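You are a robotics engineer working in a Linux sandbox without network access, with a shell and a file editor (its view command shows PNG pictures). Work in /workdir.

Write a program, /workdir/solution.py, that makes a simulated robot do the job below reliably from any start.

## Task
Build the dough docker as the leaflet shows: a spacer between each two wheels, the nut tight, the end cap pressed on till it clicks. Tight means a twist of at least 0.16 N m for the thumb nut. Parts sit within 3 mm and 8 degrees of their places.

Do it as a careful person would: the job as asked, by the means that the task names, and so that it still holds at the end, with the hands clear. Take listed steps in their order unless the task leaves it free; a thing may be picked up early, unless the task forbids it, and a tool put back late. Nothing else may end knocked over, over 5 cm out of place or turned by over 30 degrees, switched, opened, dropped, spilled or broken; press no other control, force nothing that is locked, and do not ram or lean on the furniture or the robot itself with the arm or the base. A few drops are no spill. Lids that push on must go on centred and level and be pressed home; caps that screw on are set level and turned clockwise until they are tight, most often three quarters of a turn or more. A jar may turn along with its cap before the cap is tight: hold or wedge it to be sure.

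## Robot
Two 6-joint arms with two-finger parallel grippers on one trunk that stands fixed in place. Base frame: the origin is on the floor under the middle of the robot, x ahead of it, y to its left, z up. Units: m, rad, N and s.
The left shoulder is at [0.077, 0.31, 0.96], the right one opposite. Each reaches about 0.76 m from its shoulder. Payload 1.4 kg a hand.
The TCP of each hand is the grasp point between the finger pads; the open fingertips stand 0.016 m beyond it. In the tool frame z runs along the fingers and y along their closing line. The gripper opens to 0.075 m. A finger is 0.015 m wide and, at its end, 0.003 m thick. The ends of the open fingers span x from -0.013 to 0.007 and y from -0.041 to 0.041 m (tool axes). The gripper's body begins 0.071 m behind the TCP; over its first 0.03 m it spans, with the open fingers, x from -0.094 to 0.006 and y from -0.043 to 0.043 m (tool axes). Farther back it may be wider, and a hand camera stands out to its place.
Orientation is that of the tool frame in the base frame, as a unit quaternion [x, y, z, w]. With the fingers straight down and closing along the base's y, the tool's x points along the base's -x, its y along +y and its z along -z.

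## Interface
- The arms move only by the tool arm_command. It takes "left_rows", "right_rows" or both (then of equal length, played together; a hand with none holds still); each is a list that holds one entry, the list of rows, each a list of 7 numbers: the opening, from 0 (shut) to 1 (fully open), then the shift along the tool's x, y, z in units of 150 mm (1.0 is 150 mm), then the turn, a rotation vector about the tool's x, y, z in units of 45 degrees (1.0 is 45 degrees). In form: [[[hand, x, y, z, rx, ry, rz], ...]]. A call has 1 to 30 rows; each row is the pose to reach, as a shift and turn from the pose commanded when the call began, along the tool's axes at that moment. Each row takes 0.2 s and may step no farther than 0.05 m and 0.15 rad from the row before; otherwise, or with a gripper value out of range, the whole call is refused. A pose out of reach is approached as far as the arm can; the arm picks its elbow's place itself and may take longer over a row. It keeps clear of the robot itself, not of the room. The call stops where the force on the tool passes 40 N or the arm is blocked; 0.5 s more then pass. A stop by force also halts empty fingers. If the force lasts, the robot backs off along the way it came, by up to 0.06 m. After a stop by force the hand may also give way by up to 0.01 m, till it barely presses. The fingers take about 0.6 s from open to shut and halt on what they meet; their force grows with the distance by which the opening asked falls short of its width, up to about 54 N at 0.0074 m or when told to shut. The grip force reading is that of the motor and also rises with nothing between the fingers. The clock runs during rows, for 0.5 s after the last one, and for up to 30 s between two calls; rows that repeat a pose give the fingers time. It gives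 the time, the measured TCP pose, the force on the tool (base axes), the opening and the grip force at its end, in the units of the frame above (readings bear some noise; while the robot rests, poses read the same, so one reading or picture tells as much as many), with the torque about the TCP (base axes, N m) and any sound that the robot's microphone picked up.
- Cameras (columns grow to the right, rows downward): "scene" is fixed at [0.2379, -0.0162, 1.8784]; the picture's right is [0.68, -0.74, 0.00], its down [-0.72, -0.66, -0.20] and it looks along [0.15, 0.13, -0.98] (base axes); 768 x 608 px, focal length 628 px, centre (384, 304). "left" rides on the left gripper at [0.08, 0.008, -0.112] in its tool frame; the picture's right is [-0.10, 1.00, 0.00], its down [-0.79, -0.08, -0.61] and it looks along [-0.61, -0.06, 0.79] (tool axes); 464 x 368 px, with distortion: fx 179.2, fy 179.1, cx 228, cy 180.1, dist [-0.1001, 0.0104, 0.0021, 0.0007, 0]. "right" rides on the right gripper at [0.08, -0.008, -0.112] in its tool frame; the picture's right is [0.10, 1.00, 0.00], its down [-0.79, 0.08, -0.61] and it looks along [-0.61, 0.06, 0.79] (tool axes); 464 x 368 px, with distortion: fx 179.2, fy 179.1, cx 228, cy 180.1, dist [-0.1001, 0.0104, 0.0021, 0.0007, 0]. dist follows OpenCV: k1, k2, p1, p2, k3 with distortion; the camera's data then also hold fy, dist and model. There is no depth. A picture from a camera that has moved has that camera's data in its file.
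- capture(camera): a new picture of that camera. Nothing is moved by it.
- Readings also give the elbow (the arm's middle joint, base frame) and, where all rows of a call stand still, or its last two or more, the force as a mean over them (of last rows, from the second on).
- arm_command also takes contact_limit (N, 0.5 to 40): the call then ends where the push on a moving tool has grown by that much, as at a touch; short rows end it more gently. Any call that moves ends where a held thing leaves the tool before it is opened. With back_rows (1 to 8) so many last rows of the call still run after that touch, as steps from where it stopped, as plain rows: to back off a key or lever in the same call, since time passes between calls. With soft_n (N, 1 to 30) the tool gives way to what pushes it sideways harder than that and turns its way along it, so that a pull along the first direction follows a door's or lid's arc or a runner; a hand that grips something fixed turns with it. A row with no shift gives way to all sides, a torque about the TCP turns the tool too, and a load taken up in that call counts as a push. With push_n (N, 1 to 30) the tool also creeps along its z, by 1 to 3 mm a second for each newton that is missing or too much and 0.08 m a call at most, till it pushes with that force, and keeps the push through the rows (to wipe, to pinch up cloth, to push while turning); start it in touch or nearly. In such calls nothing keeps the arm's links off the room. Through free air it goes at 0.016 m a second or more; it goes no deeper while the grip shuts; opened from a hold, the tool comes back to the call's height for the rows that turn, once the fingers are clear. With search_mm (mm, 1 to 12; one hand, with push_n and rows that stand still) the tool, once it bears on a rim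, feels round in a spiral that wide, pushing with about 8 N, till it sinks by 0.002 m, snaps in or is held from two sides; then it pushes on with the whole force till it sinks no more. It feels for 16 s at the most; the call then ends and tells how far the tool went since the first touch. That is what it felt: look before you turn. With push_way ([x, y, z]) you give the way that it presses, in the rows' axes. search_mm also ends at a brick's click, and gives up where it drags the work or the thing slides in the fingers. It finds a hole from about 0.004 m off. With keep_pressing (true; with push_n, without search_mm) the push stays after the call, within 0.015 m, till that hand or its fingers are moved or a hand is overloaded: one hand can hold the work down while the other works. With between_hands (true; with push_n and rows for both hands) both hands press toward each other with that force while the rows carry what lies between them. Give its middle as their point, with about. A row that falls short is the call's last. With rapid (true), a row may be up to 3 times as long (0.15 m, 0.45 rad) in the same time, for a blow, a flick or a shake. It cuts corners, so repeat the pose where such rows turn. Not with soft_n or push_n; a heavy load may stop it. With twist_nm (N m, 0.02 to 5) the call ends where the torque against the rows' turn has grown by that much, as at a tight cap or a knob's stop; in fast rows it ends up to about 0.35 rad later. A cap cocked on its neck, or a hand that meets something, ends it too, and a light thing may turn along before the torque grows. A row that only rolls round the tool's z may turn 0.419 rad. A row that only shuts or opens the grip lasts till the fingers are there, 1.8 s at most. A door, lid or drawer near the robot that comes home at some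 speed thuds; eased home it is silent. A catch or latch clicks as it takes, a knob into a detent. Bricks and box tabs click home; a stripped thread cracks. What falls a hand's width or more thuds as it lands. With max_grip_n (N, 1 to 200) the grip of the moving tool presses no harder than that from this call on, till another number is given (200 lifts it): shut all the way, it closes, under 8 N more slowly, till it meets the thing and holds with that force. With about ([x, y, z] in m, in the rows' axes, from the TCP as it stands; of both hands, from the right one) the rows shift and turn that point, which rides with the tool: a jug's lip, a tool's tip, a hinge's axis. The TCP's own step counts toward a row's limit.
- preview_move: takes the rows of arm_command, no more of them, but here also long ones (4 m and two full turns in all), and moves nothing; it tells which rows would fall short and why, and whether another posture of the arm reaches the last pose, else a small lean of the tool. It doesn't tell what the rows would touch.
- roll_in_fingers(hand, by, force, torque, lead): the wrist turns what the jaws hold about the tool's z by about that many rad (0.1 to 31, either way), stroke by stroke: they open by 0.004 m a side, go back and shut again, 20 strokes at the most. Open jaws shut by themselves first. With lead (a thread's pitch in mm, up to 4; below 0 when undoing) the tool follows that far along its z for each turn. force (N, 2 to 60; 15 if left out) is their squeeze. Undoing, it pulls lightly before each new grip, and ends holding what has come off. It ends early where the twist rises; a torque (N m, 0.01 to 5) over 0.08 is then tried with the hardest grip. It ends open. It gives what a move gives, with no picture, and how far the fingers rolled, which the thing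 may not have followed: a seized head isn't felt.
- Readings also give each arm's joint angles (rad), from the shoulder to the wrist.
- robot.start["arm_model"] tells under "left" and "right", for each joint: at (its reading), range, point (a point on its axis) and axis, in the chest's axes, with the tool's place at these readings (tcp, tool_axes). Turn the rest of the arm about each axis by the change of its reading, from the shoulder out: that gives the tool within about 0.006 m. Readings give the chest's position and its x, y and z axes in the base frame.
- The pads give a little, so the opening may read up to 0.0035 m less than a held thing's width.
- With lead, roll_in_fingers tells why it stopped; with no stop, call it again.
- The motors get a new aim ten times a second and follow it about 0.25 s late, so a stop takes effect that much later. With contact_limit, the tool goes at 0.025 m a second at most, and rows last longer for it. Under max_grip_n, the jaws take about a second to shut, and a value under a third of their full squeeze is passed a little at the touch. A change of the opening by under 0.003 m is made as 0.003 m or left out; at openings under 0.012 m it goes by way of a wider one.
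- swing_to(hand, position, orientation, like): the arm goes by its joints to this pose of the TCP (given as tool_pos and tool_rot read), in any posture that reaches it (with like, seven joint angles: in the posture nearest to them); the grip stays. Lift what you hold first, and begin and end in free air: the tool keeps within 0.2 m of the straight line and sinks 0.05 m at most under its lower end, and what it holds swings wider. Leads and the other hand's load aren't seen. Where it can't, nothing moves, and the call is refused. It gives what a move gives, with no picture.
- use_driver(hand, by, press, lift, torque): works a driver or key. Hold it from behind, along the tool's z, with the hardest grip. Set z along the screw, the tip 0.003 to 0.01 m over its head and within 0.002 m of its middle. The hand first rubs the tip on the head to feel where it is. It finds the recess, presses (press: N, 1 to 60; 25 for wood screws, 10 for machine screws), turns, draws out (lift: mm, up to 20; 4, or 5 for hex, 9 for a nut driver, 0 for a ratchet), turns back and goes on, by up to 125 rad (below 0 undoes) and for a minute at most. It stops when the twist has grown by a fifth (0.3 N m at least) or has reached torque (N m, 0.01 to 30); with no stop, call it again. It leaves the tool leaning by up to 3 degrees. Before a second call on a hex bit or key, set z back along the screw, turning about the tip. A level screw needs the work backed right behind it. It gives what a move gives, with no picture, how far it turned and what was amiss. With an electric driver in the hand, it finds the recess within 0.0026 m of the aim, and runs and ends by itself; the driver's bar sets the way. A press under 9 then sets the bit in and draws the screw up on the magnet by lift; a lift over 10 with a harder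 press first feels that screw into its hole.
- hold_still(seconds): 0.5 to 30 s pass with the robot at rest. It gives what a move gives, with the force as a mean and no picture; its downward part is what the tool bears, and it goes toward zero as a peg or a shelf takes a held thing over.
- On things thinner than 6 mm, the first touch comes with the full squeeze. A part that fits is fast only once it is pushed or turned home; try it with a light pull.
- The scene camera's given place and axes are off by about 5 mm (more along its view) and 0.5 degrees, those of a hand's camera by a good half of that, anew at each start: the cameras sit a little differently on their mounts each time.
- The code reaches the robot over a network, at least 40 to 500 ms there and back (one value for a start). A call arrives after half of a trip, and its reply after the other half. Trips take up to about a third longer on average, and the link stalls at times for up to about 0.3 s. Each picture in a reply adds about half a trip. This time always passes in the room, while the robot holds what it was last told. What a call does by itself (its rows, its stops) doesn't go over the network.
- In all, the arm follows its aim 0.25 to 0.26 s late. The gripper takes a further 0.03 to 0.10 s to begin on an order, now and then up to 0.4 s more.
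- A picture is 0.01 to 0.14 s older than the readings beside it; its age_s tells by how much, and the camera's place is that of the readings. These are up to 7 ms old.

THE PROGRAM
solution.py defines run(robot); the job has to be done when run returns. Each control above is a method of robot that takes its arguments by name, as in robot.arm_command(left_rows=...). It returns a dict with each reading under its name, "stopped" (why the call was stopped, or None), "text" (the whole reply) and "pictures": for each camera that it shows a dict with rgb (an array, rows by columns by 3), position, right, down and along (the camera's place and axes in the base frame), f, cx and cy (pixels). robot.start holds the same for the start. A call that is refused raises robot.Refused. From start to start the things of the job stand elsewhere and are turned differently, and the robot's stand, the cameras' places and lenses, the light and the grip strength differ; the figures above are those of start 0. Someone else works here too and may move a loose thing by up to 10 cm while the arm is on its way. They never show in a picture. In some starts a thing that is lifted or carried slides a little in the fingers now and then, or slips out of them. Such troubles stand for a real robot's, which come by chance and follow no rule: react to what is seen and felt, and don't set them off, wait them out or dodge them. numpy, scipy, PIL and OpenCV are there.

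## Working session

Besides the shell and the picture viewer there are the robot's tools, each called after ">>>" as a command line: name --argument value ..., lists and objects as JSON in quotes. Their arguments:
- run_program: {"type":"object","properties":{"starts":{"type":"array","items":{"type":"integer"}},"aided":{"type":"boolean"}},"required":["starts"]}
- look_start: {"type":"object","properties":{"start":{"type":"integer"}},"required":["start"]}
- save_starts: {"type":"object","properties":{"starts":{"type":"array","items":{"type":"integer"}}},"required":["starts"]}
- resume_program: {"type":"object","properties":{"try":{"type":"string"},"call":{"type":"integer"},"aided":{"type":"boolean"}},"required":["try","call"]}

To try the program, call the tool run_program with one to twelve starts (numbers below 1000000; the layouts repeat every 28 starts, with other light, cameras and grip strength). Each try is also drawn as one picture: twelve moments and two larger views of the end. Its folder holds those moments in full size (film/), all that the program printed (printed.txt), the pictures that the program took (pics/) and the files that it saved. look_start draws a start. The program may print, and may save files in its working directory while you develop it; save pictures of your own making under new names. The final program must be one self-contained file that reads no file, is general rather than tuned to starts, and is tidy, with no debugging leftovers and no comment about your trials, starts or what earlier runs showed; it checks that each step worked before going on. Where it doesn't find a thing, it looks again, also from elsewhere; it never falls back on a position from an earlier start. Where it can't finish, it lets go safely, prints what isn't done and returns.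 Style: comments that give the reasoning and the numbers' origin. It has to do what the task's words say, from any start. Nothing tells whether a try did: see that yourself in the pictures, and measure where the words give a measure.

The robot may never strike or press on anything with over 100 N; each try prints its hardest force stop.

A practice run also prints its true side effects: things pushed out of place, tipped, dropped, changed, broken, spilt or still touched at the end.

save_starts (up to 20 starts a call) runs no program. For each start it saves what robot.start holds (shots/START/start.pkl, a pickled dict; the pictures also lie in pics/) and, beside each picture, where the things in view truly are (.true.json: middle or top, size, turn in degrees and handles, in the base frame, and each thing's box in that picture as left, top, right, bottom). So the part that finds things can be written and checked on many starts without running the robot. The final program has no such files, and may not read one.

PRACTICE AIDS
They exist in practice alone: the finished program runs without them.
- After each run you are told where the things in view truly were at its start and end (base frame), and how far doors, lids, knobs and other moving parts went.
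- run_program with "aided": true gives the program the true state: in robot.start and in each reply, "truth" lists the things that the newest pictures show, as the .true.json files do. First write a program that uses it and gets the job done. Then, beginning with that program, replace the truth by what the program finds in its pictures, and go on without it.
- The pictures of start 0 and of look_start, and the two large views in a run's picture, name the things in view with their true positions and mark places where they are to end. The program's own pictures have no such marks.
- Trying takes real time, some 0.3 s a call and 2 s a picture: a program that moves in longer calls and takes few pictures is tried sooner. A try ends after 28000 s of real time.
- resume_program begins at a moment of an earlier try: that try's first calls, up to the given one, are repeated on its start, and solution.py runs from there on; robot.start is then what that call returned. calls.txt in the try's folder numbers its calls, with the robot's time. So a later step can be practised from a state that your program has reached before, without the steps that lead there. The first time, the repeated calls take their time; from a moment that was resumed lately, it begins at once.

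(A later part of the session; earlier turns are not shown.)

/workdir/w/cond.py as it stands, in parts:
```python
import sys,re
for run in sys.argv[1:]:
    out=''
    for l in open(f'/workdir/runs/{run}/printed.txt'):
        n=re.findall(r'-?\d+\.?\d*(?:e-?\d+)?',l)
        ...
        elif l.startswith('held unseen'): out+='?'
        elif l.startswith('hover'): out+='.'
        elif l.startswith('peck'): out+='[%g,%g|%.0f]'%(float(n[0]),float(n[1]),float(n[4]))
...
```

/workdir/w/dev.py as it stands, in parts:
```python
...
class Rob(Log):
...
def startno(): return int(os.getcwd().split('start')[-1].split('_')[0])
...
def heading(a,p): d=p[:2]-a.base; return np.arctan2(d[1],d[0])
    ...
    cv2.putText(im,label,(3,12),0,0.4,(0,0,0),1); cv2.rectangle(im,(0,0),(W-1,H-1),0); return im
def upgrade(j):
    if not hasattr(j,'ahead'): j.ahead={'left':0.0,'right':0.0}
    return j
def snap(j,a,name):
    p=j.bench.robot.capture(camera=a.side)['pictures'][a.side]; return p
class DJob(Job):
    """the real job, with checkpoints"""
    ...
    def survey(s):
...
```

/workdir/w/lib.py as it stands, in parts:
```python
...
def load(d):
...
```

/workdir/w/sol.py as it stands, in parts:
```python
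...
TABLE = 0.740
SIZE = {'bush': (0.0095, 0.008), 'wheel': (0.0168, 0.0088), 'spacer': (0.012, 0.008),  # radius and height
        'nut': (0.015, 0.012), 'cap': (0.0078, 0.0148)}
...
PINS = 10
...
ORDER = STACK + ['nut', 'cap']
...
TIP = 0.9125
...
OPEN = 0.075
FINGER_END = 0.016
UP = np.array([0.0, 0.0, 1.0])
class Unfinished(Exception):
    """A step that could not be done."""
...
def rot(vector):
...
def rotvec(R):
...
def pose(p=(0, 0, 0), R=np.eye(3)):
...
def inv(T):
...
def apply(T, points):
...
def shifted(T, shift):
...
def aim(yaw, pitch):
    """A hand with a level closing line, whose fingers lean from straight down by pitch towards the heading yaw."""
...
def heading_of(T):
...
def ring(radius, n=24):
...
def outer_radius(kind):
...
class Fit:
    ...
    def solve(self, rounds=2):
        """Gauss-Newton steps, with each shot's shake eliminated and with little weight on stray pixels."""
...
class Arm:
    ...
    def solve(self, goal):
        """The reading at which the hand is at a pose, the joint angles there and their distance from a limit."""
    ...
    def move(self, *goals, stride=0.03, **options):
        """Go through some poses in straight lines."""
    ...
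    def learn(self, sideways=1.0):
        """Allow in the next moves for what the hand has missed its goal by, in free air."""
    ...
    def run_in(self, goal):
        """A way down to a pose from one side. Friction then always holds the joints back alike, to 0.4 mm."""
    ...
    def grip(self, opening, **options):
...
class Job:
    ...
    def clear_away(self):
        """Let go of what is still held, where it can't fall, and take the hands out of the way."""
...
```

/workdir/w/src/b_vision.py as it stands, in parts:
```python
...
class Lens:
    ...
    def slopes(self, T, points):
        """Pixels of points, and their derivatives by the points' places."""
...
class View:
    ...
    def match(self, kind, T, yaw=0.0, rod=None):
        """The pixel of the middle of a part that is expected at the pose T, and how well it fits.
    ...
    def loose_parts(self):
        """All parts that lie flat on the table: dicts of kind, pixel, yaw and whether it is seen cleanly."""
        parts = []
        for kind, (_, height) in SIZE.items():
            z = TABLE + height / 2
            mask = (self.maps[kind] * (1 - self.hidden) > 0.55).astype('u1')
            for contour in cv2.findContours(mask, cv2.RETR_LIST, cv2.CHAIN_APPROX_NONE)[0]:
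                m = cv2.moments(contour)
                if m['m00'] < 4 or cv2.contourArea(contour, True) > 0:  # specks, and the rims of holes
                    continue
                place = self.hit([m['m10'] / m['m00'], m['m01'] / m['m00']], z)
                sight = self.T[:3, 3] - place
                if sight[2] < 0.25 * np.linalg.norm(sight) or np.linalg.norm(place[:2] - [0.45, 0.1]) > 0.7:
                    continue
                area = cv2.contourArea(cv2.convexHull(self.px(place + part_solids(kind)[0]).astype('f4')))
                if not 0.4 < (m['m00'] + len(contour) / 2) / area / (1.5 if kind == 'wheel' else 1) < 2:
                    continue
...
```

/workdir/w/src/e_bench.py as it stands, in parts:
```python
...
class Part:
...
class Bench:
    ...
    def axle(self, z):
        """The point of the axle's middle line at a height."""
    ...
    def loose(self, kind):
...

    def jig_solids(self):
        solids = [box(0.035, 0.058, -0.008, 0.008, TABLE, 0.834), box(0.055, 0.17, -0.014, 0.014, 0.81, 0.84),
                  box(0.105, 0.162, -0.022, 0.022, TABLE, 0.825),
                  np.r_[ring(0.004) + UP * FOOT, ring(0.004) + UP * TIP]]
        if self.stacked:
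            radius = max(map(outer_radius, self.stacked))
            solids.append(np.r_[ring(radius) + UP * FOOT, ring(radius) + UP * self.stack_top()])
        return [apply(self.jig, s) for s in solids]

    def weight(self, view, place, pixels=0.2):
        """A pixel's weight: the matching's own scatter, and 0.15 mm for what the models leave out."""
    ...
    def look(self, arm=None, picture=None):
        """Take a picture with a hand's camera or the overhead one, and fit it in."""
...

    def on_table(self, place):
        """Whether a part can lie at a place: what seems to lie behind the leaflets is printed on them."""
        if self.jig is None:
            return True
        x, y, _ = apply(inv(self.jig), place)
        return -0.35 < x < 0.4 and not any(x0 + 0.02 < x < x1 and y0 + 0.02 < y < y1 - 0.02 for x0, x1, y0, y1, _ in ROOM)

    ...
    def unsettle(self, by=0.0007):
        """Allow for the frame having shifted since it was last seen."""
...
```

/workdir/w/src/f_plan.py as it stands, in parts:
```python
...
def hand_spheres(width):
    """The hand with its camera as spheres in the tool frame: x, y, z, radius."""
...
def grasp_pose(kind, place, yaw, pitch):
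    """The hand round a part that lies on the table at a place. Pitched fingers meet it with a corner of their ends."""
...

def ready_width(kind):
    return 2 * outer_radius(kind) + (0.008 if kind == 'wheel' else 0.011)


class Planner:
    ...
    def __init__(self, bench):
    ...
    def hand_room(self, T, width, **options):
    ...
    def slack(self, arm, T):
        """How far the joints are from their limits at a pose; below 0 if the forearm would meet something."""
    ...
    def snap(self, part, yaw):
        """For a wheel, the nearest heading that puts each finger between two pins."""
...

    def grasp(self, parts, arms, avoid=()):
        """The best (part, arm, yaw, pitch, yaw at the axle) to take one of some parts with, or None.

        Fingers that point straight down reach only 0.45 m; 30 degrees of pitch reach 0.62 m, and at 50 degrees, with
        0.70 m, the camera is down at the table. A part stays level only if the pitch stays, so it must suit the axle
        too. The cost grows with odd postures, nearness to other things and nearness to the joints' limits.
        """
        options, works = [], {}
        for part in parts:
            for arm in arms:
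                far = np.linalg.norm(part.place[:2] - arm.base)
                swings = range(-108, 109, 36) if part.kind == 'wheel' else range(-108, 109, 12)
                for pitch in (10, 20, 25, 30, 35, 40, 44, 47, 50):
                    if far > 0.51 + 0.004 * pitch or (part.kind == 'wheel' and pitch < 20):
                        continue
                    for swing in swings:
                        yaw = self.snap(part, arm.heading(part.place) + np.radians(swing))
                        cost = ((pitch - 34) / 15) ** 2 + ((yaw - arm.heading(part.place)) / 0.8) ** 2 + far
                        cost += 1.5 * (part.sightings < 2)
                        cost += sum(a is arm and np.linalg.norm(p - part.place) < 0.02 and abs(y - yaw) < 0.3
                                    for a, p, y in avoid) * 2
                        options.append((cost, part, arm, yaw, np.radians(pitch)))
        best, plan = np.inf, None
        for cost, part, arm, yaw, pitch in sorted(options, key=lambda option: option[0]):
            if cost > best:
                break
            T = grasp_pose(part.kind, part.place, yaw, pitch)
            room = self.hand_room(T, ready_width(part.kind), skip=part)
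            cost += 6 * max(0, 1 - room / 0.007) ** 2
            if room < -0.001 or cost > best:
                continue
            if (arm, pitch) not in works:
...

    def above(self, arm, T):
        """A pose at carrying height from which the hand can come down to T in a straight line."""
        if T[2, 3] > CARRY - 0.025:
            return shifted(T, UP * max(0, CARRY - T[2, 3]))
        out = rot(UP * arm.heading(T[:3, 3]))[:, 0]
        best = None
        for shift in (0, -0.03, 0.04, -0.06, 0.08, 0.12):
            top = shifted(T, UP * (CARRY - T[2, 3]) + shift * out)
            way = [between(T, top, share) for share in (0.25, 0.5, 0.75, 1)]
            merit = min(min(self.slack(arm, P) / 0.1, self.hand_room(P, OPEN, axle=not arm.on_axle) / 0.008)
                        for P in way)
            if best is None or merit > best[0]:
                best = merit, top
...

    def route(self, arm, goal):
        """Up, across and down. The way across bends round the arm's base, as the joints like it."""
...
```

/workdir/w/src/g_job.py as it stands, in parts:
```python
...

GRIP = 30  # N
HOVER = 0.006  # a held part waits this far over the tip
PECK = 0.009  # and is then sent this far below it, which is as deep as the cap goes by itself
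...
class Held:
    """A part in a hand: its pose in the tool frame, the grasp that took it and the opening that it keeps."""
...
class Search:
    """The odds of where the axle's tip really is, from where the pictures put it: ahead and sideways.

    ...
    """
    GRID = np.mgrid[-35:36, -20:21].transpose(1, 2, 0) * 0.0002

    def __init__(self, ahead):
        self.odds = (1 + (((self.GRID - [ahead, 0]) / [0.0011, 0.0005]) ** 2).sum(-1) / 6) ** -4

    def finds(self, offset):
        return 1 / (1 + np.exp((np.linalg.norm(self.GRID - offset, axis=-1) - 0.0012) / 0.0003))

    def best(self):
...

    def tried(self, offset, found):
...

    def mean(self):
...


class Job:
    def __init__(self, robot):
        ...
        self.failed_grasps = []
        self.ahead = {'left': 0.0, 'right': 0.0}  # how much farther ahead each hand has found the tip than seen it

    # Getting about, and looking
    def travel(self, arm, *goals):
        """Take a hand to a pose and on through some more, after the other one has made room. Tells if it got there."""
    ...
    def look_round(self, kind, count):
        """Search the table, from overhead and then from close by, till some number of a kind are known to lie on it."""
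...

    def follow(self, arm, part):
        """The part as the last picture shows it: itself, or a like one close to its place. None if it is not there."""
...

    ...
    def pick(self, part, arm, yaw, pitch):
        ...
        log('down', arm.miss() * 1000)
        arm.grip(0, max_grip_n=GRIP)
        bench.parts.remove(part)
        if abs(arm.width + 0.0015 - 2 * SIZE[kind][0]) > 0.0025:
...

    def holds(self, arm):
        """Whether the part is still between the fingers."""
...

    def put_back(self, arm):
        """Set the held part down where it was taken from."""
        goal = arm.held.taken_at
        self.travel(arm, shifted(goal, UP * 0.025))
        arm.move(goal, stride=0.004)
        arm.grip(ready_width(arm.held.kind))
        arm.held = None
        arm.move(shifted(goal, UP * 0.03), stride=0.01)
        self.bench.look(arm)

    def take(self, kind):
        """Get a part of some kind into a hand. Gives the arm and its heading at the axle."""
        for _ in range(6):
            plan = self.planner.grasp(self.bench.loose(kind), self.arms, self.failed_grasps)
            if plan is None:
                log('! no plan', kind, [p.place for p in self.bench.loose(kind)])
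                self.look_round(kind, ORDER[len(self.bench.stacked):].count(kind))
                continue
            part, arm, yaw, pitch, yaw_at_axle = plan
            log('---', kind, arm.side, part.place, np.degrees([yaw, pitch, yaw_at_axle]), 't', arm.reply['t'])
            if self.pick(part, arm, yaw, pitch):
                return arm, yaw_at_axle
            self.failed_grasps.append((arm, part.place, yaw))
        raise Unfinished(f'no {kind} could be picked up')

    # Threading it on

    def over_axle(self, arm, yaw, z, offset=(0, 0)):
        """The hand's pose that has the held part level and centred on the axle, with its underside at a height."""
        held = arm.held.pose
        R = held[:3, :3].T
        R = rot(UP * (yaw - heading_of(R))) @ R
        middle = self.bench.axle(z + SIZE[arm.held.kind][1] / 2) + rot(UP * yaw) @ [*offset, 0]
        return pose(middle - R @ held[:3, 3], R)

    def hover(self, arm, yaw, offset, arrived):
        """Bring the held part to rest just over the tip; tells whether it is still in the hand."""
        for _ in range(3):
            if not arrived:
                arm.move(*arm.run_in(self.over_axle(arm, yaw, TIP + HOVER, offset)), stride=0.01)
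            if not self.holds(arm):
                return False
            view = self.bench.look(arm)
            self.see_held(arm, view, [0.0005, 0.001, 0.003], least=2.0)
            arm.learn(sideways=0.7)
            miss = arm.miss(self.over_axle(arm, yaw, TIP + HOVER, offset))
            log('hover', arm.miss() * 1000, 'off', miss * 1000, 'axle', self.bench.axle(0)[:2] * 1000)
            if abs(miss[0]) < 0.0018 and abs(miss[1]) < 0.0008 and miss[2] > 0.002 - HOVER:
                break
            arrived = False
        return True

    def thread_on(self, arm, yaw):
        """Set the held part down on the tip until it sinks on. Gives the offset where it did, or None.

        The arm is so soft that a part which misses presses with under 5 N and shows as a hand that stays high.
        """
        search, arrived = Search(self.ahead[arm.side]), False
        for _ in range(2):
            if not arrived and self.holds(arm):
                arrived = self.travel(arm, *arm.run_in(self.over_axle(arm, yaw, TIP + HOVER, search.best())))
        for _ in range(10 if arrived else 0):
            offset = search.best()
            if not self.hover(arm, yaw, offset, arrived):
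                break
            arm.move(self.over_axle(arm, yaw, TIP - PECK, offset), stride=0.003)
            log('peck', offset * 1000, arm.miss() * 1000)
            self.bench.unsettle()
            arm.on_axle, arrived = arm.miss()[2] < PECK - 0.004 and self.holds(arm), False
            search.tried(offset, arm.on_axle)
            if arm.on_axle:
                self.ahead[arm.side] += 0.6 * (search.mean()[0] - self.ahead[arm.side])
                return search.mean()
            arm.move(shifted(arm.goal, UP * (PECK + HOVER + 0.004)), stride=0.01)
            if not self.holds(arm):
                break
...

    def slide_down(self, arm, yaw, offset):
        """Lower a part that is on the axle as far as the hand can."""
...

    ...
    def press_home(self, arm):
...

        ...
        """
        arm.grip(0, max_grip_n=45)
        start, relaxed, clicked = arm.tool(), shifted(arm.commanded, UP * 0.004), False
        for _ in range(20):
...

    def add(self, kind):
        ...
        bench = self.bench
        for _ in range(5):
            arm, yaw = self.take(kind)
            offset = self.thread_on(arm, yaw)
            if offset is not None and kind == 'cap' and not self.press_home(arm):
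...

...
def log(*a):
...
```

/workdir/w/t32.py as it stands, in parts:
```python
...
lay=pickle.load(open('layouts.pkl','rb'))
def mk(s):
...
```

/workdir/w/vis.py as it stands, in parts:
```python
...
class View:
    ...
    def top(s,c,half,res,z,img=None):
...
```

```bash
cd /workdir/w; cat > t34.py <<'EOF'
from dev import *
L=load('/workdir/runs/021_start4')
for i in range(452,474):
    n,kw,r=L[i]
    rows=kw.get('left_rows')
    print(i,n,'' if not rows else (len(rows[0]),np.array(rows[0][-1])*[75,150,150,150,45,45,45]),np.array(r['left_tool_pos'])*1000,np.array(r['left_force']),(r['stopped'] or '')[:30])
EOF
python t34.py; grep -B1 -A0 '^turn' ../runs/021_start4/printed.txt | grep back | head -20 | tr '\n' ' '
```

```text
452 arm_command (2, array([41.,  0.,  0.,  0.,  0.,  0.,  0.])) [520.6  51.7 907.9] [ 0.9 -1.2  0.1] 
453 arm_command (15, array([ 41.  ,  -8.75,  -3.54,   6.16, -77.5 ,  -2.71, -92.21])) [519.   43.5 909.5] [-8.3  7.6 -2.3] 
454 arm_command (2, array([0., 0., 0., 0., 0., 0., 0.])) [519.4  43.6 909.9] [-0.6  0.4  0.1] 
455 arm_command (15, array([ 0.  , -5.66,  7.42,  6.38, 77.5 ,  2.71, 92.21])) [521.7  53.2 907.6] [-13.5   2.1  -0.1] 
456 arm_command (2, array([41.,  0.,  0.,  0.,  0.,  0.,  0.])) [521.3  52.6 908.3] [ 1.5  0.  -0.5] 
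457 arm_command (15, array([ 41.  ,  -8.75,  -3.54,   6.16, -77.5 ,  -2.71, -92.21])) [519.7  43.8 909.3] [-8.7  8.6 -2.3] 
458 arm_command (2, array([0., 0., 0., 0., 0., 0., 0.])) [520.2  44.2 908.8] [-0.6 -0.2  0.4] 
459 arm_command (15, array([ 0.  , -5.66,  7.43,  6.38, 77.5 ,  2.71, 92.21])) [521.6  52.1 906.9] [-11.7   2.2   0.2] 
460 arm_command (2, array([41.,  0.,  0.,  0.,  0.,  0.,  0.])) [521.   51.6 907. ] [ 0.9 -0.4  0.4] 
461 arm_command (15, array([ 41.  ,  -8.75,  -3.54,   6.16, -77.5 ,  -2.71, -92.21])) [519.8  44.  908.5] [-6.1  5.9 -3.2] 
462 arm_command (2, array([0., 0., 0., 0., 0., 0., 0.])) [520.   44.1 908.8] [ 1.6 -1.4  1.4] 
463 arm_command (15, array([ 0.  , -5.66,  7.43,  6.38, 77.5 ,  2.71, 92.21])) [521.3  53.3 906.5] [-9.   1.2 -0.5] 
464 arm_command (2, array([41.,  0.,  0.,  0.,  0.,  0.,  0.])) [521.1  52.4 906.9] [-0.6 -0.9 -0.4] 
465 arm_command (15, array([ 41.  ,  -8.75,  -3.54,   6.16, -77.5 ,  -2.71, -92.21])) [519.4  44.6 907.8] [-7.3  7.6 -1.6] 
466 arm_command (2, array([0., 0., 0., 0., 0., 0., 0.])) [520.   44.6 909. ] [ 2.1 -1.7  1.7] 
467 arm_command (15, array([ 0.  , -5.66,  7.43,  6.38, 77.5 ,  2.71, 92.21])) [521.8  55.3 908. ] [ 6.8 -2.   2.2] stopped in row 15 (left hand):
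468 arm_command (2, array([42.,  0.,  0.,  0.,  0.,  0.,  0.])) [522.   56.2 906.4] [ 2.4 -0.5  0.1] 
469 arm_command (2, array([ 42.  , -25.93,  -0.72, -30.43,   0.05,   0.07,  -0.35])) [522.2  55.9 950.6] [-9.6  2.4 -1.9] 
470 arm_command (1, array([41.  , -4.52, -0.13, -5.96, -0.5 , -0.28, -0.24])) [523.7  55.3 954. ] [ 4.2 -0.5  1.8] 
471 swing_to  [523.5  54.9 952.1] [ 3.6 -1.3  1.3] 
472 arm_command (22, array([ 41.  ,   5.53,  -4.5 ,  24.78, -73.4 ,  -2.99, -87.51])) [521.3  44.3 935.5] [ 4.7 -3.4  1.9] 
back [-0.17 -1.47 -6.29] back [-0.75  0.84  4.67] back [-0.87  0.51 -1.03] back [-0.75  0.92 -1.11] back [-0.18  1.56 -0.89] back [ 0.08  0.12 -0.9 ] back [-0.46  0.63 -0.06] back [-0.13  0.46 -0.67] back [ 0.13  0.4  -0.14] back [-0.06 -0.04 -0.73] back [-0.22  0.89 -0.61] back [-0.8   1.72 -0.66] back [-0.6   0.57 -0.77] back [ 0.45  1.17 -1.26] back [ 0.23  0.27 -1.06] back [ 0.71  0.85 -0.84] back [ 0.69  1.11 -1.22] back [ 0.07  1.44 -1.48] back [-0.6  -1.59 -7.  ] Traceback (most recent call last):
  File "/workdir/w/t34.py", line 6, in <module>
    print(i,n,'' if not rows else (len(rows[0]),np.array(rows[0][-1])*[75,150,150,150,45,45,45]),np.array(r['left_tool_pos'])*1000,np.array(r['left_force']),(r['stopped'] or '')[:30])
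                                                                                                          ~^^^^^^^^^^^^^^^^^
KeyError: 'left_tool_pos'
```

```bash
cd /workdir/w; cp -r src src_021; python - <<'EOF'
def sub(p,a,b):
    s=open(p).read(); assert s.count(a)==1,(p,a,s.count(a)); open(p,'w').write(s.replace(a,b))
def between(p,a,b,new):
    s=open(p).read(); i=s.index(a); k=s.index(b,i); open(p,'w').write(s[:i]+new+s[k:])

sub('src/b_vision.py',"""astype('u1')
            for contour in""","""astype('u1')
            if kind == 'nut':  # the jig's edges and thin shadows are as dark, and may join it
                mask = cv2.morphologyEx(mask, cv2.MORPH_OPEN, np.ones((3, 3), 'u1'))
            for contour in""")

e='src/e_bench.py'
sub(e,"""    def jig_solids(self):""",'''    def lay(self, kind, place, yaw):
        """Note a part that a hand has left at about a place."""
        self.parts.append(Part(self.fit, kind, place, yaw))

    def jig_solids(self):''')
sub(e,"""    def on_table(self, place):""",'''    def recognise(self, view, arm, part):
        """Whether a hand's new picture shows a part. Before a ground of its colour it is found only by its place."""
        if any(seen[0] is part.mark for seen in arm.shot.seen):
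            return True
        uv, score = view.match(part.kind, pose(part.place), part.yaw)
        log('! direct match %.2f' % score)
        if score > 0.7:
            arm.shot.seen.append((part.mark, uv, self.weight(view, part.place, 0.5)))
            self.fit.solve(1)
        return score > 0.7

    def on_table(self, place):''')

f='src/f_plan.py'
sub(f,"""def ready_width(kind):""",'''def poke_pose(kind, place, R):
    """The shut hand, turned by R, with the lower corner of its fingertips on the middle of a part's top."""
    corner = np.array([0.004 if R[2, 0] < 0 else -0.006, 0, FINGER_END])
    return pose(np.r_[place[:2], TABLE + SIZE[kind][1]] - R @ corner, R)


def ready_width(kind):''')
sub(f,"    def grasp(self, parts, arms, avoid=()):","    def grasp(self, parts, arms, avoid=(), best=np.inf):")
sub(f,"""nearness to the joints' limits.
""","""nearness to the joints' limits; only one
        that is under best will do.
""")
sub(f,"        best, plan = np.inf, None\n","        plan = None\n")
sub(f,"""    def above(self, arm, T):""",'''    def pokes(self, part, arms):
        """The ways to set the shut fingertips on a part, the roomiest first: (arm, the hand's turn).

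        Rolled by 60 degrees, the camera and the hand's body clear the table up to 66 degrees of pitch, or 0.745 m.
        """
        turns = [(swing, pitch, 0) for swing in range(-90, 91, 18) for pitch in (-15, 0, 15, 30, 45)]
        turns += [(swing, pitch, roll) for swing in (-15, 0, 15) for pitch in (54, 58, 62, 66) for roll in (-60, 60)]
        found = []
        for arm in arms:
            for swing, pitch, roll in np.radians(turns):
                R = aim(arm.heading(part.place) + swing, pitch) @ rot(UP * roll)
                ease = self.ease(arm, poke_pose(part.kind, part.place, R))
                if ease > 0.1:
                    found.append((min(ease, 1) - 0.1 * (abs(swing) + abs(pitch - 0.4)), arm, R))
        return [option[1:] for option in sorted(found, key=lambda option: -option[0])]

    def ease(self, arm, T):
        """How free the shut hand is at a pose on a part: 1 is ample, 0 is in touch with something or at a limit."""
        spheres = hand_spheres(0)
        spheres = np.c_[apply(T, spheres[:, :3]), spheres[:, 3]][spheres[:, 2] < 0]
        room = min(self.room(spheres), (spheres[:, 2] - spheres[:, 3]).min() - TABLE)
        return min(room / 0.01, self.slack(arm, T) / 0.3) if room > 0 else 0

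    def drag(self, part, arms, again):
        """How to draw a part that can't be grasped to where it can: (arm, the hand's turn, the shift), or None.

        A drag that is planned again, after some have failed, takes another of the ways to poke it.
        """
        pokes, start, radius = self.pokes(part, arms), part.place, outer_radius(part.kind)
        pokes = pokes[again % max(len(pokes), 1):][:6]
        least = min(0.003, self.room(np.c_[[start], radius], skip=part) - 0.0005)
        for cost in (2, 5, 12):  # an easy grasp if there can be one
            for shift in np.vstack([ring(length, 12) for length in (0.04, 0.07, 0.1)] if pokes else [ring(0, 0)]):
                end = start + shift
                x, y, _ = apply(inv(self.bench.jig), end)
                way = np.c_[np.linspace(start, end, 10), np.full(10, radius)]
                if x < -0.17 or abs(y) > 0.3 or self.room(way, skip=part) < least:  # the first two keep it off the edges
                    continue
                self.bench.fit.x[part.mark] = end
                plan = self.grasp([part], arms, best=cost + 1.5 * (part.sightings < 2))
                self.bench.fit.x[part.mark] = start
                for arm, R in pokes if plan else ():
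                    if all(self.ease(arm, poke_pose(part.kind, place, R)) > 0.1 for place in (start + shift / 2, end)):
                        return arm, R, shift
        return None

    def above(self, arm, T):''')

g='src/g_job.py'
sub(g,"GRIP = 30  # N\n","GRIP = 45  # N: firm enough that a part does not tilt in the fingers when it misses the tip\nNUT_GRIP = 30\n")
between(g,"    def __init__(self, ahead):","    def finds(self",'''    def __init__(self, expected, spread):
        self.odds = (1 + (((self.GRID - expected) / spread) ** 2).sum(-1) / 6) ** -4

''')
sub(g,"np.mgrid[-35:36, -20:21]","np.mgrid[-40:31, -20:21]")
sub(g,"""        self.ahead = {'left': 0.0, 'right': 0.0}  # how much farther ahead each hand has found the tip than seen it
""","""        # Where each hand has found the tip, from where it saw it. A hand slides forwards as it presses, so it starts short.
        self.tip_offset = {arm: np.array([-0.0015, 0]) for arm in self.arms}
        self.held_aside = {arm: [] for arm in self.arms}  # how far off the middle of each hand its parts have shown
""")
between(g,"    def follow(self, arm, part):","    def holds(self, arm):",'''    def approach(self, arm, part, pose_for):
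        """Bring the hand to just over its pose for a part, by sight. Gives the part as it is now, or None if it is gone."""
        bench, over, goal = self.bench, UP * 0.017, pose_for(part)
        arm.lags[0, 1] = 0
        if not self.travel(arm, shifted(goal, 2 * over), shifted(goal, 1.4 * over), shifted(goal, over)):
            return None
        for _ in range(3):
            view = bench.look(arm)
            part = next((p for p in bench.loose(part.kind) if np.linalg.norm(p.place - part.place) < 0.006), None)
            if part is None:
                log('! gone')
                return None
            if not bench.recognise(view, arm, part) and part.sightings < 2:
                log('! struck off')
                bench.parts.remove(part)
                return None
            log('over', arm.miss() * 1000)
            arm.learn()
            goal = pose_for(part)
            if np.linalg.norm(arm.miss(goal)[:2]) < 0.003:
                break
            arm.move(shifted(goal, 1.6 * over), shifted(goal, over), stride=0.006)
        return part

    def see_held(self, arm, view):
        """Correct the place of a part that has just been gripped, by its picture."""
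        held, tool = arm.held, arm.tool()
        self.bench.mask(view, arm, jig=False, held=False)
        T = tool @ held.pose
        uv, score = view.match(held.kind, T, rotvec(T[:3, :3])[2])
        if score > 0.78:
            expected, slope = view.lens.slopes(view.T, T[None, :3, 3])
            log('held px', uv - expected[0], 'score %.2f' % score)
            unsure = rot(UP * heading_of(tool)) * [0.001 if held.kind == 'wheel' else 0.0004, 0.001, 0.0003]
            A = slope[0] @ unsure
            held.pose = inv(tool) @ shifted(T, unsure @ A.T @ np.linalg.solve(A @ A.T + 0.3 ** 2 * np.eye(2), uv - expected[0]))
            self.held_aside[arm].append(held.pose[1, 3])
        else:
            log('held unseen', score)
        # The fingers centre every part alike, so all pictures so far tell more than the last one.
        held.pose[1, 3] = np.median(self.held_aside[arm] or 0)

    def pick(self, part, arm, yaw, pitch):
        """Take a part from the table; tells whether it is in the hand."""
        bench, kind = self.bench, part.kind

        def pose_for(target):
            return grasp_pose(kind, target.place, self.planner.snap(target, yaw), pitch)

        arm.opening = ready_width(kind)
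        part = self.approach(arm, part, pose_for)
        if part is None or arm.move(pose_for(part), stride=0.004):
            return False
        goal = arm.goal
        log('down', arm.miss() * 1000)
        if kind != 'wheel' and arm.miss()[2] > 0.001:  # a part that is held by the pads' very corner tilts easily
            arm.move(shifted(goal, -UP * min(1.5 * arm.miss()[2], 0.006)), stride=0.002)
            log('deeper', arm.miss(goal) * 1000)
        arm.grip(0, max_grip_n=GRIP)
        bench.parts.remove(part)
        if abs(arm.width + 0.0015 - 2 * SIZE[kind][0]) > 0.003:
            log('bad width', arm.width)
            if arm.width > 0.005:
                bench.lay(kind, part.place, part.yaw)
            arm.grip(ready_width(kind))
            arm.move(shifted(goal, UP * 0.03), stride=0.01)
            bench.look(arm)
            return False
        arm.held = Held(kind, inv(arm.tool()) @ pose(part.place), goal, arm.width)
        view = bench.look(arm)
        log('grasp off', arm.miss(goal) * 1000, 'width %.1f' % (arm.width * 1000))
        # Flat pads only push a part sideways, but a wheel's pins also draw it towards its seat on the fingers.
        tool, place = arm.tool(), part.place
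        if kind == 'wheel':
            place[:2] += 0.5 * (tool - goal)[:2, 3]
        arm.held.pose = inv(tool) @ pose(place, rot(UP * self.planner.pins_between(kind, heading_of(tool))))
        arm.held.pose[1, 3] = 0
        self.see_held(arm, view)
        log('held', arm.held.pose[:3, 3] * 1000)
        arm.move(shifted(goal, UP * 0.025), stride=0.008)
        return True

    def drag(self, part, arm, R, shift):
        """Draw a part over the table, with a corner of the shut fingertips pressed lightly into its bore."""
        arm.opening = 0
        part = self.approach(arm, part, lambda target: poke_pose(target.kind, target.place, R))
        if part is None:
            return
        touch = poke_pose(part.kind, part.place, R)
        pressed = shifted(touch, -UP * 0.01)  # which makes about 2 N
        arm.move(touch, pressed, stride=0.003)
        log('drag down', arm.miss(touch) * 1000, arm.force)
        arm.move(shifted(pressed, shift), stride=0.004)
        log('drag end', arm.miss(shifted(touch, shift)) * 1000, arm.force)
        arm.move(shifted(touch, shift + UP * 0.035), stride=0.008)
        self.bench.parts.remove(part)
        self.bench.lay(part.kind, part.place + shift, part.yaw)
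        self.bench.look(arm)

''')
sub(g,"self.planner.pins_between(kind, heading_of(tool))","(heading_of(tool) + np.pi / 2 - np.pi / PINS)")
between(g,"    def put_back(self, arm):","    # Threading it on",'''    def put_back(self, arm):
        """Set the held part down where it was taken from."""
        held, goal = arm.held, arm.held.taken_at
        self.travel(arm, shifted(goal, UP * 0.025))
        arm.move(goal, stride=0.004)
        T = arm.tool() @ held.pose
        arm.grip(ready_width(held.kind))
        arm.held = None
        self.bench.lay(held.kind, T[:3, 3], rotvec(T[:3, :3])[2])
        self.failed_grasps.append((arm, T[:3, 3], heading_of(goal)))
        arm.move(shifted(goal, UP * 0.03), stride=0.01)
        self.bench.look(arm)

    def take(self, kind):
        """Get a part of some kind into a hand. Gives the arm and its heading at the axle."""
        bench, searched, drags = self.bench, False, 0
        for _ in range(20):
            # A part that has failed three times where it lies is moved before it is tried again.
            parts = [part for part in bench.loose(kind)
                     if sum(np.linalg.norm(place - part.place) < 0.02 for _, place, _ in self.failed_grasps) < 3]
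            plan = self.planner.grasp(parts, self.arms, self.failed_grasps)
            if plan:
                part, arm, yaw, pitch, yaw_at_axle = plan
                log('---', kind, arm.side, part.place, np.degrees([yaw, pitch, yaw_at_axle]), 't', arm.reply['t'])
                if self.pick(part, arm, yaw, pitch):
                    return arm, yaw_at_axle
                self.failed_grasps.append((arm, part.place, yaw))
            elif not searched:
                log('! no plan', kind, [p.place for p in self.bench.loose(kind)])
                searched = self.look_round(kind, ORDER[len(bench.stacked):].count(kind)) or bool(bench.loose(kind))
            else:
                for part in bench.loose(kind):
                    plan = self.planner.drag(part, self.arms, drags)
                    if plan:
                        log('drag', kind, part.place, plan[0].side, np.degrees(rotvec(plan[1])), plan[2])
                        self.drag(part, *plan)
                        break
                searched, drags = False, drags + 1
        raise Unfinished(f'no {kind} could be picked up')

''')
between(g,"    def hover(self, arm, yaw","    def slide_down(",'''    def hover(self, arm, yaw, offset, arrived):
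        """Bring the held part to rest just over the tip. Gives how far aside it is still, or None if it is lost."""
        for _ in range(3):
            if not arrived:
                arm.move(*arm.run_in(self.over_axle(arm, yaw, TIP + HOVER, offset)), stride=0.01)
            if not self.holds(arm):
                return None
            self.bench.look(arm)
            arm.learn(sideways=0.7)
            miss = arm.miss(self.over_axle(arm, yaw, TIP + HOVER, offset))
            log('hover', arm.miss() * 1000, 'off', miss * 1000, 'axle', self.bench.axle(0)[:2] * 1000)
            if abs(miss[0]) < 0.0018 and abs(miss[1]) < 0.0008 and miss[2] > 0.002 - HOVER:
                break
            arrived = False
        return miss[1]

    def thread_on(self, arm, yaw, doubt):
        """Set the held part down on the tip until it sinks on. Gives the offset where it did, or None.

        The arm is so soft that a part which misses presses with under 5 N and shows as a hand that stays high.
        """
        search, arrived = Search(self.tip_offset[arm], doubt * np.array([0.001, 0.0006])), False
        for _ in range(2):
            if not arrived and self.holds(arm):
                arrived = self.travel(arm, *arm.run_in(self.over_axle(arm, yaw, TIP + HOVER, search.best())))
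        for _ in range(10 if arrived else 0):
            offset = search.best()
            aside = self.hover(arm, yaw, offset, arrived)
            if aside is None:
                break
            arm.move(self.over_axle(arm, yaw, TIP - PECK, offset), stride=0.003)
            log('peck', offset * 1000, arm.miss() * 1000)
            self.bench.unsettle()
            arm.on_axle, arrived = arm.miss()[2] < PECK - 0.004 and self.holds(arm), False
            search.tried(offset + [0, 0.7 * aside], arm.on_axle)
            if arm.on_axle:
                self.tip_offset[arm] += 0.6 * (search.mean() - self.tip_offset[arm])
                return search.mean()
            arm.move(shifted(arm.goal, UP * (PECK + HOVER + 0.004)), stride=0.01)
            if not self.holds(arm):
                break
        return None

''')
sub(g,"""        for _ in range(5):
            arm, yaw = self.take(kind)
            offset = self.thread_on(arm, yaw)""","""        for attempt in range(6):
            arm, yaw = self.take(kind)
            offset = self.thread_on(arm, yaw, 1 + 0.4 * attempt)""")
sub(g,"""        arm.grip(0, max_grip_n=45)
""","")
sub(g,"""            arm.grip(0, max_grip_n=GRIP)
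            gripped""","""            arm.grip(0, max_grip_n=NUT_GRIP)
            gripped""")
EOF
./mk.sh; cat >> dev.py <<'EOF'
def tofile():
    f=open('log.txt','w')
    def lg(*a): print(*a,file=f,flush=True)
    sol.log=lg; globals()['print']=lambda *a,**k: __builtins__['print'](*a,file=f,flush=True) if isinstance(__builtins__,dict) else None
EOF
python - <<'EOF'
p='/workdir/w/dev.py'; s=open(p).read()
s=s[:s.index('def tofile')]+'''def tofile():
    import builtins
    f=open('log.txt','w')
    def lg(*a): builtins.print(*a,file=f,flush=True)
    sol.log=lg; globals()['print']=lg
'''
s=s.replace("""def upgrade(j):
    if not hasattr(j,'ahead'): j.ahead={'left':0.0,'right':0.0}
""","""def upgrade(j):
    if not hasattr(j,'tip_offset'):
        j.tip_offset={a:np.array([-0.0015,0]) for a in j.arms}; j.held_aside={a:[] for a in j.arms}
""")
open(p,'w').write(s)
p='/workdir/w/cond.py'; s=open(p).read()
s=s.replace("import sys,re","import sys,re,os").replace("open(f'/workdir/runs/{run}/printed.txt')","open(f'/workdir/runs/{run}/'+('log.txt' if os.path.exists(f'/workdir/runs/{run}/log.txt') else 'printed.txt'))")
s=s.replace("elif l.startswith('hover')","elif l.startswith('deeper'): out+=' d'\n        elif l.startswith('hover')")
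open(p,'w').write(s)
EOF
cat > t35.py <<'EOF'
from t32 import *
for s,k,key in ((3,'wheel',lambda p:p.place[0]),(6,'bush',lambda p:-p.place[0])):
    j=mk(s); b=j.bench; P=j.planner
    part=min(b.loose(k),key=key); t0=time.time()
    pk=P.pokes(part,j.arms); print(len(pk),time.time()-t0)
    for a,R in pk[:6]:
        T=poke_pose(k,part.place,R); print(' ',a.side,'pitch',np.degrees(np.arccos(-R[2,2])),'dir',np.degrees(np.arctan2(R[1,2],R[0,2])-a.heading(part.place)),'x',R[:,0],'ease %.2f'%P.ease(a,T),'slack %.2f'%P.slack(a,T))
    for again in (0,1):
        t0=time.time(); plan=P.drag(part,j.arms,again); print(plan and (plan[0].side,plan[2]),time.time()-t0)
    a,R,sh=plan; T=shifted(poke_pose(k,part.place,R),UP*0.034); A=P.above(a,T); print('above',(A-T)[:3,3],P.slack(a,A),P.hand_room(A,OPEN),[round(P.slack(a,x),2) for x in P.route(a,T)])
EOF
python t35.py
```

```text
4 0.10252094268798828
  left pitch 14.999999999999996 dir 108.0 x [-0.91  0.33  0.26] ease 0.78 slack 0.52
  left pitch 14.999999999999996 dir -126.0 x [ 0.27 -0.93  0.26] ease 0.67 slack 0.61
  left pitch 14.999999999999996 dir -108.0 x [ 0.54 -0.8   0.26] ease 0.25 slack 0.52
  left pitch 14.999999999999996 dir 126.0 x [-0.97  0.03  0.26] ease 0.17 slack 0.61
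('left', array([0.  , 0.07, 0.  ])) 0.37070798873901367
('left', array([0.  , 0.07, 0.  ])) 0.3718245029449463
above [0.05 0.06 0.16] 0.16961093455817977 0.07030588781162078 [np.float64(0.06), np.float64(0.07), np.float64(0.08), np.float64(0.11), np.float64(0.13), np.float64(0.17), np.float64(0.63)]
5 0.5727450847625732
  right pitch 58.00000000000001 dir 0.0 x [-0.61  0.67 -0.42] ease 0.84 slack 0.43
  right pitch 62.0 dir 3.1805546814635168e-15 x [-0.58  0.69 -0.44] ease 0.80 slack 0.56
  right pitch 66.0 dir 3.1805546814635168e-15 x [-0.55  0.7  -0.46] ease 0.50 slack 0.58
  right pitch 58.00000000000001 dir 15.000000000000005 x [ 0.35 -0.83 -0.42] ease 0.21 slack 0.57
  right pitch 58.00000000000001 dir -15.000000000000002 x [-0.41  0.81 -0.42] ease 0.11 slack 0.57
('right', array([-0.03, -0.02,  0.  ])) 0.8295047283172607
('right', array([-0.03, -0.02,  0.  ])) 0.596923828125
above [0.   0.   0.16] 0.30108276508411774 0.01402173118403476 [np.float64(0.02), np.float64(0.65), np.float64(0.3), np.float64(0.65)]
```

```bash
cd /workdir/w; cat > ../solution.py <<'EOF'
import sys; sys.path.insert(0,'/workdir/w')
from dev import *
import dev
def run(robot):
    j=DJob(Rob(robot)); j.survey(); b=j.bench; P=j.planner
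    if startno()==3 and len(b.loose('wheel'))<7: j.look_round('wheel',7)
    todo=[p for p in b.parts if P.grasp([p],j.arms) is None]
    print('todo',[(p.kind,p.place) for p in todo])
    if startno()==1: todo=[b.loose(k)[0] for k in ('nut','cap','wheel','spacer')]
    for part in todo:
        for again in range(3):
            plan=P.drag(part,j.arms,again)
            if plan is None: print('no drag'); break
            was=part.place
            print('drag',part.kind,was*1000,plan[0].side,np.degrees(np.arccos(-plan[1][2,2])),plan[2]*1000,'call',b.robot.n)
            j.drag(part,*plan)
            part=min(b.loose(part.kind),key=lambda p:np.linalg.norm(p.place-was-plan[2]/2))
            print('moved',(part.place-was)*1000,part.sightings)
            if np.linalg.norm(part.place-was)>0.02: break
    j.clear_away()
EOF
```

```text
(no output)
```

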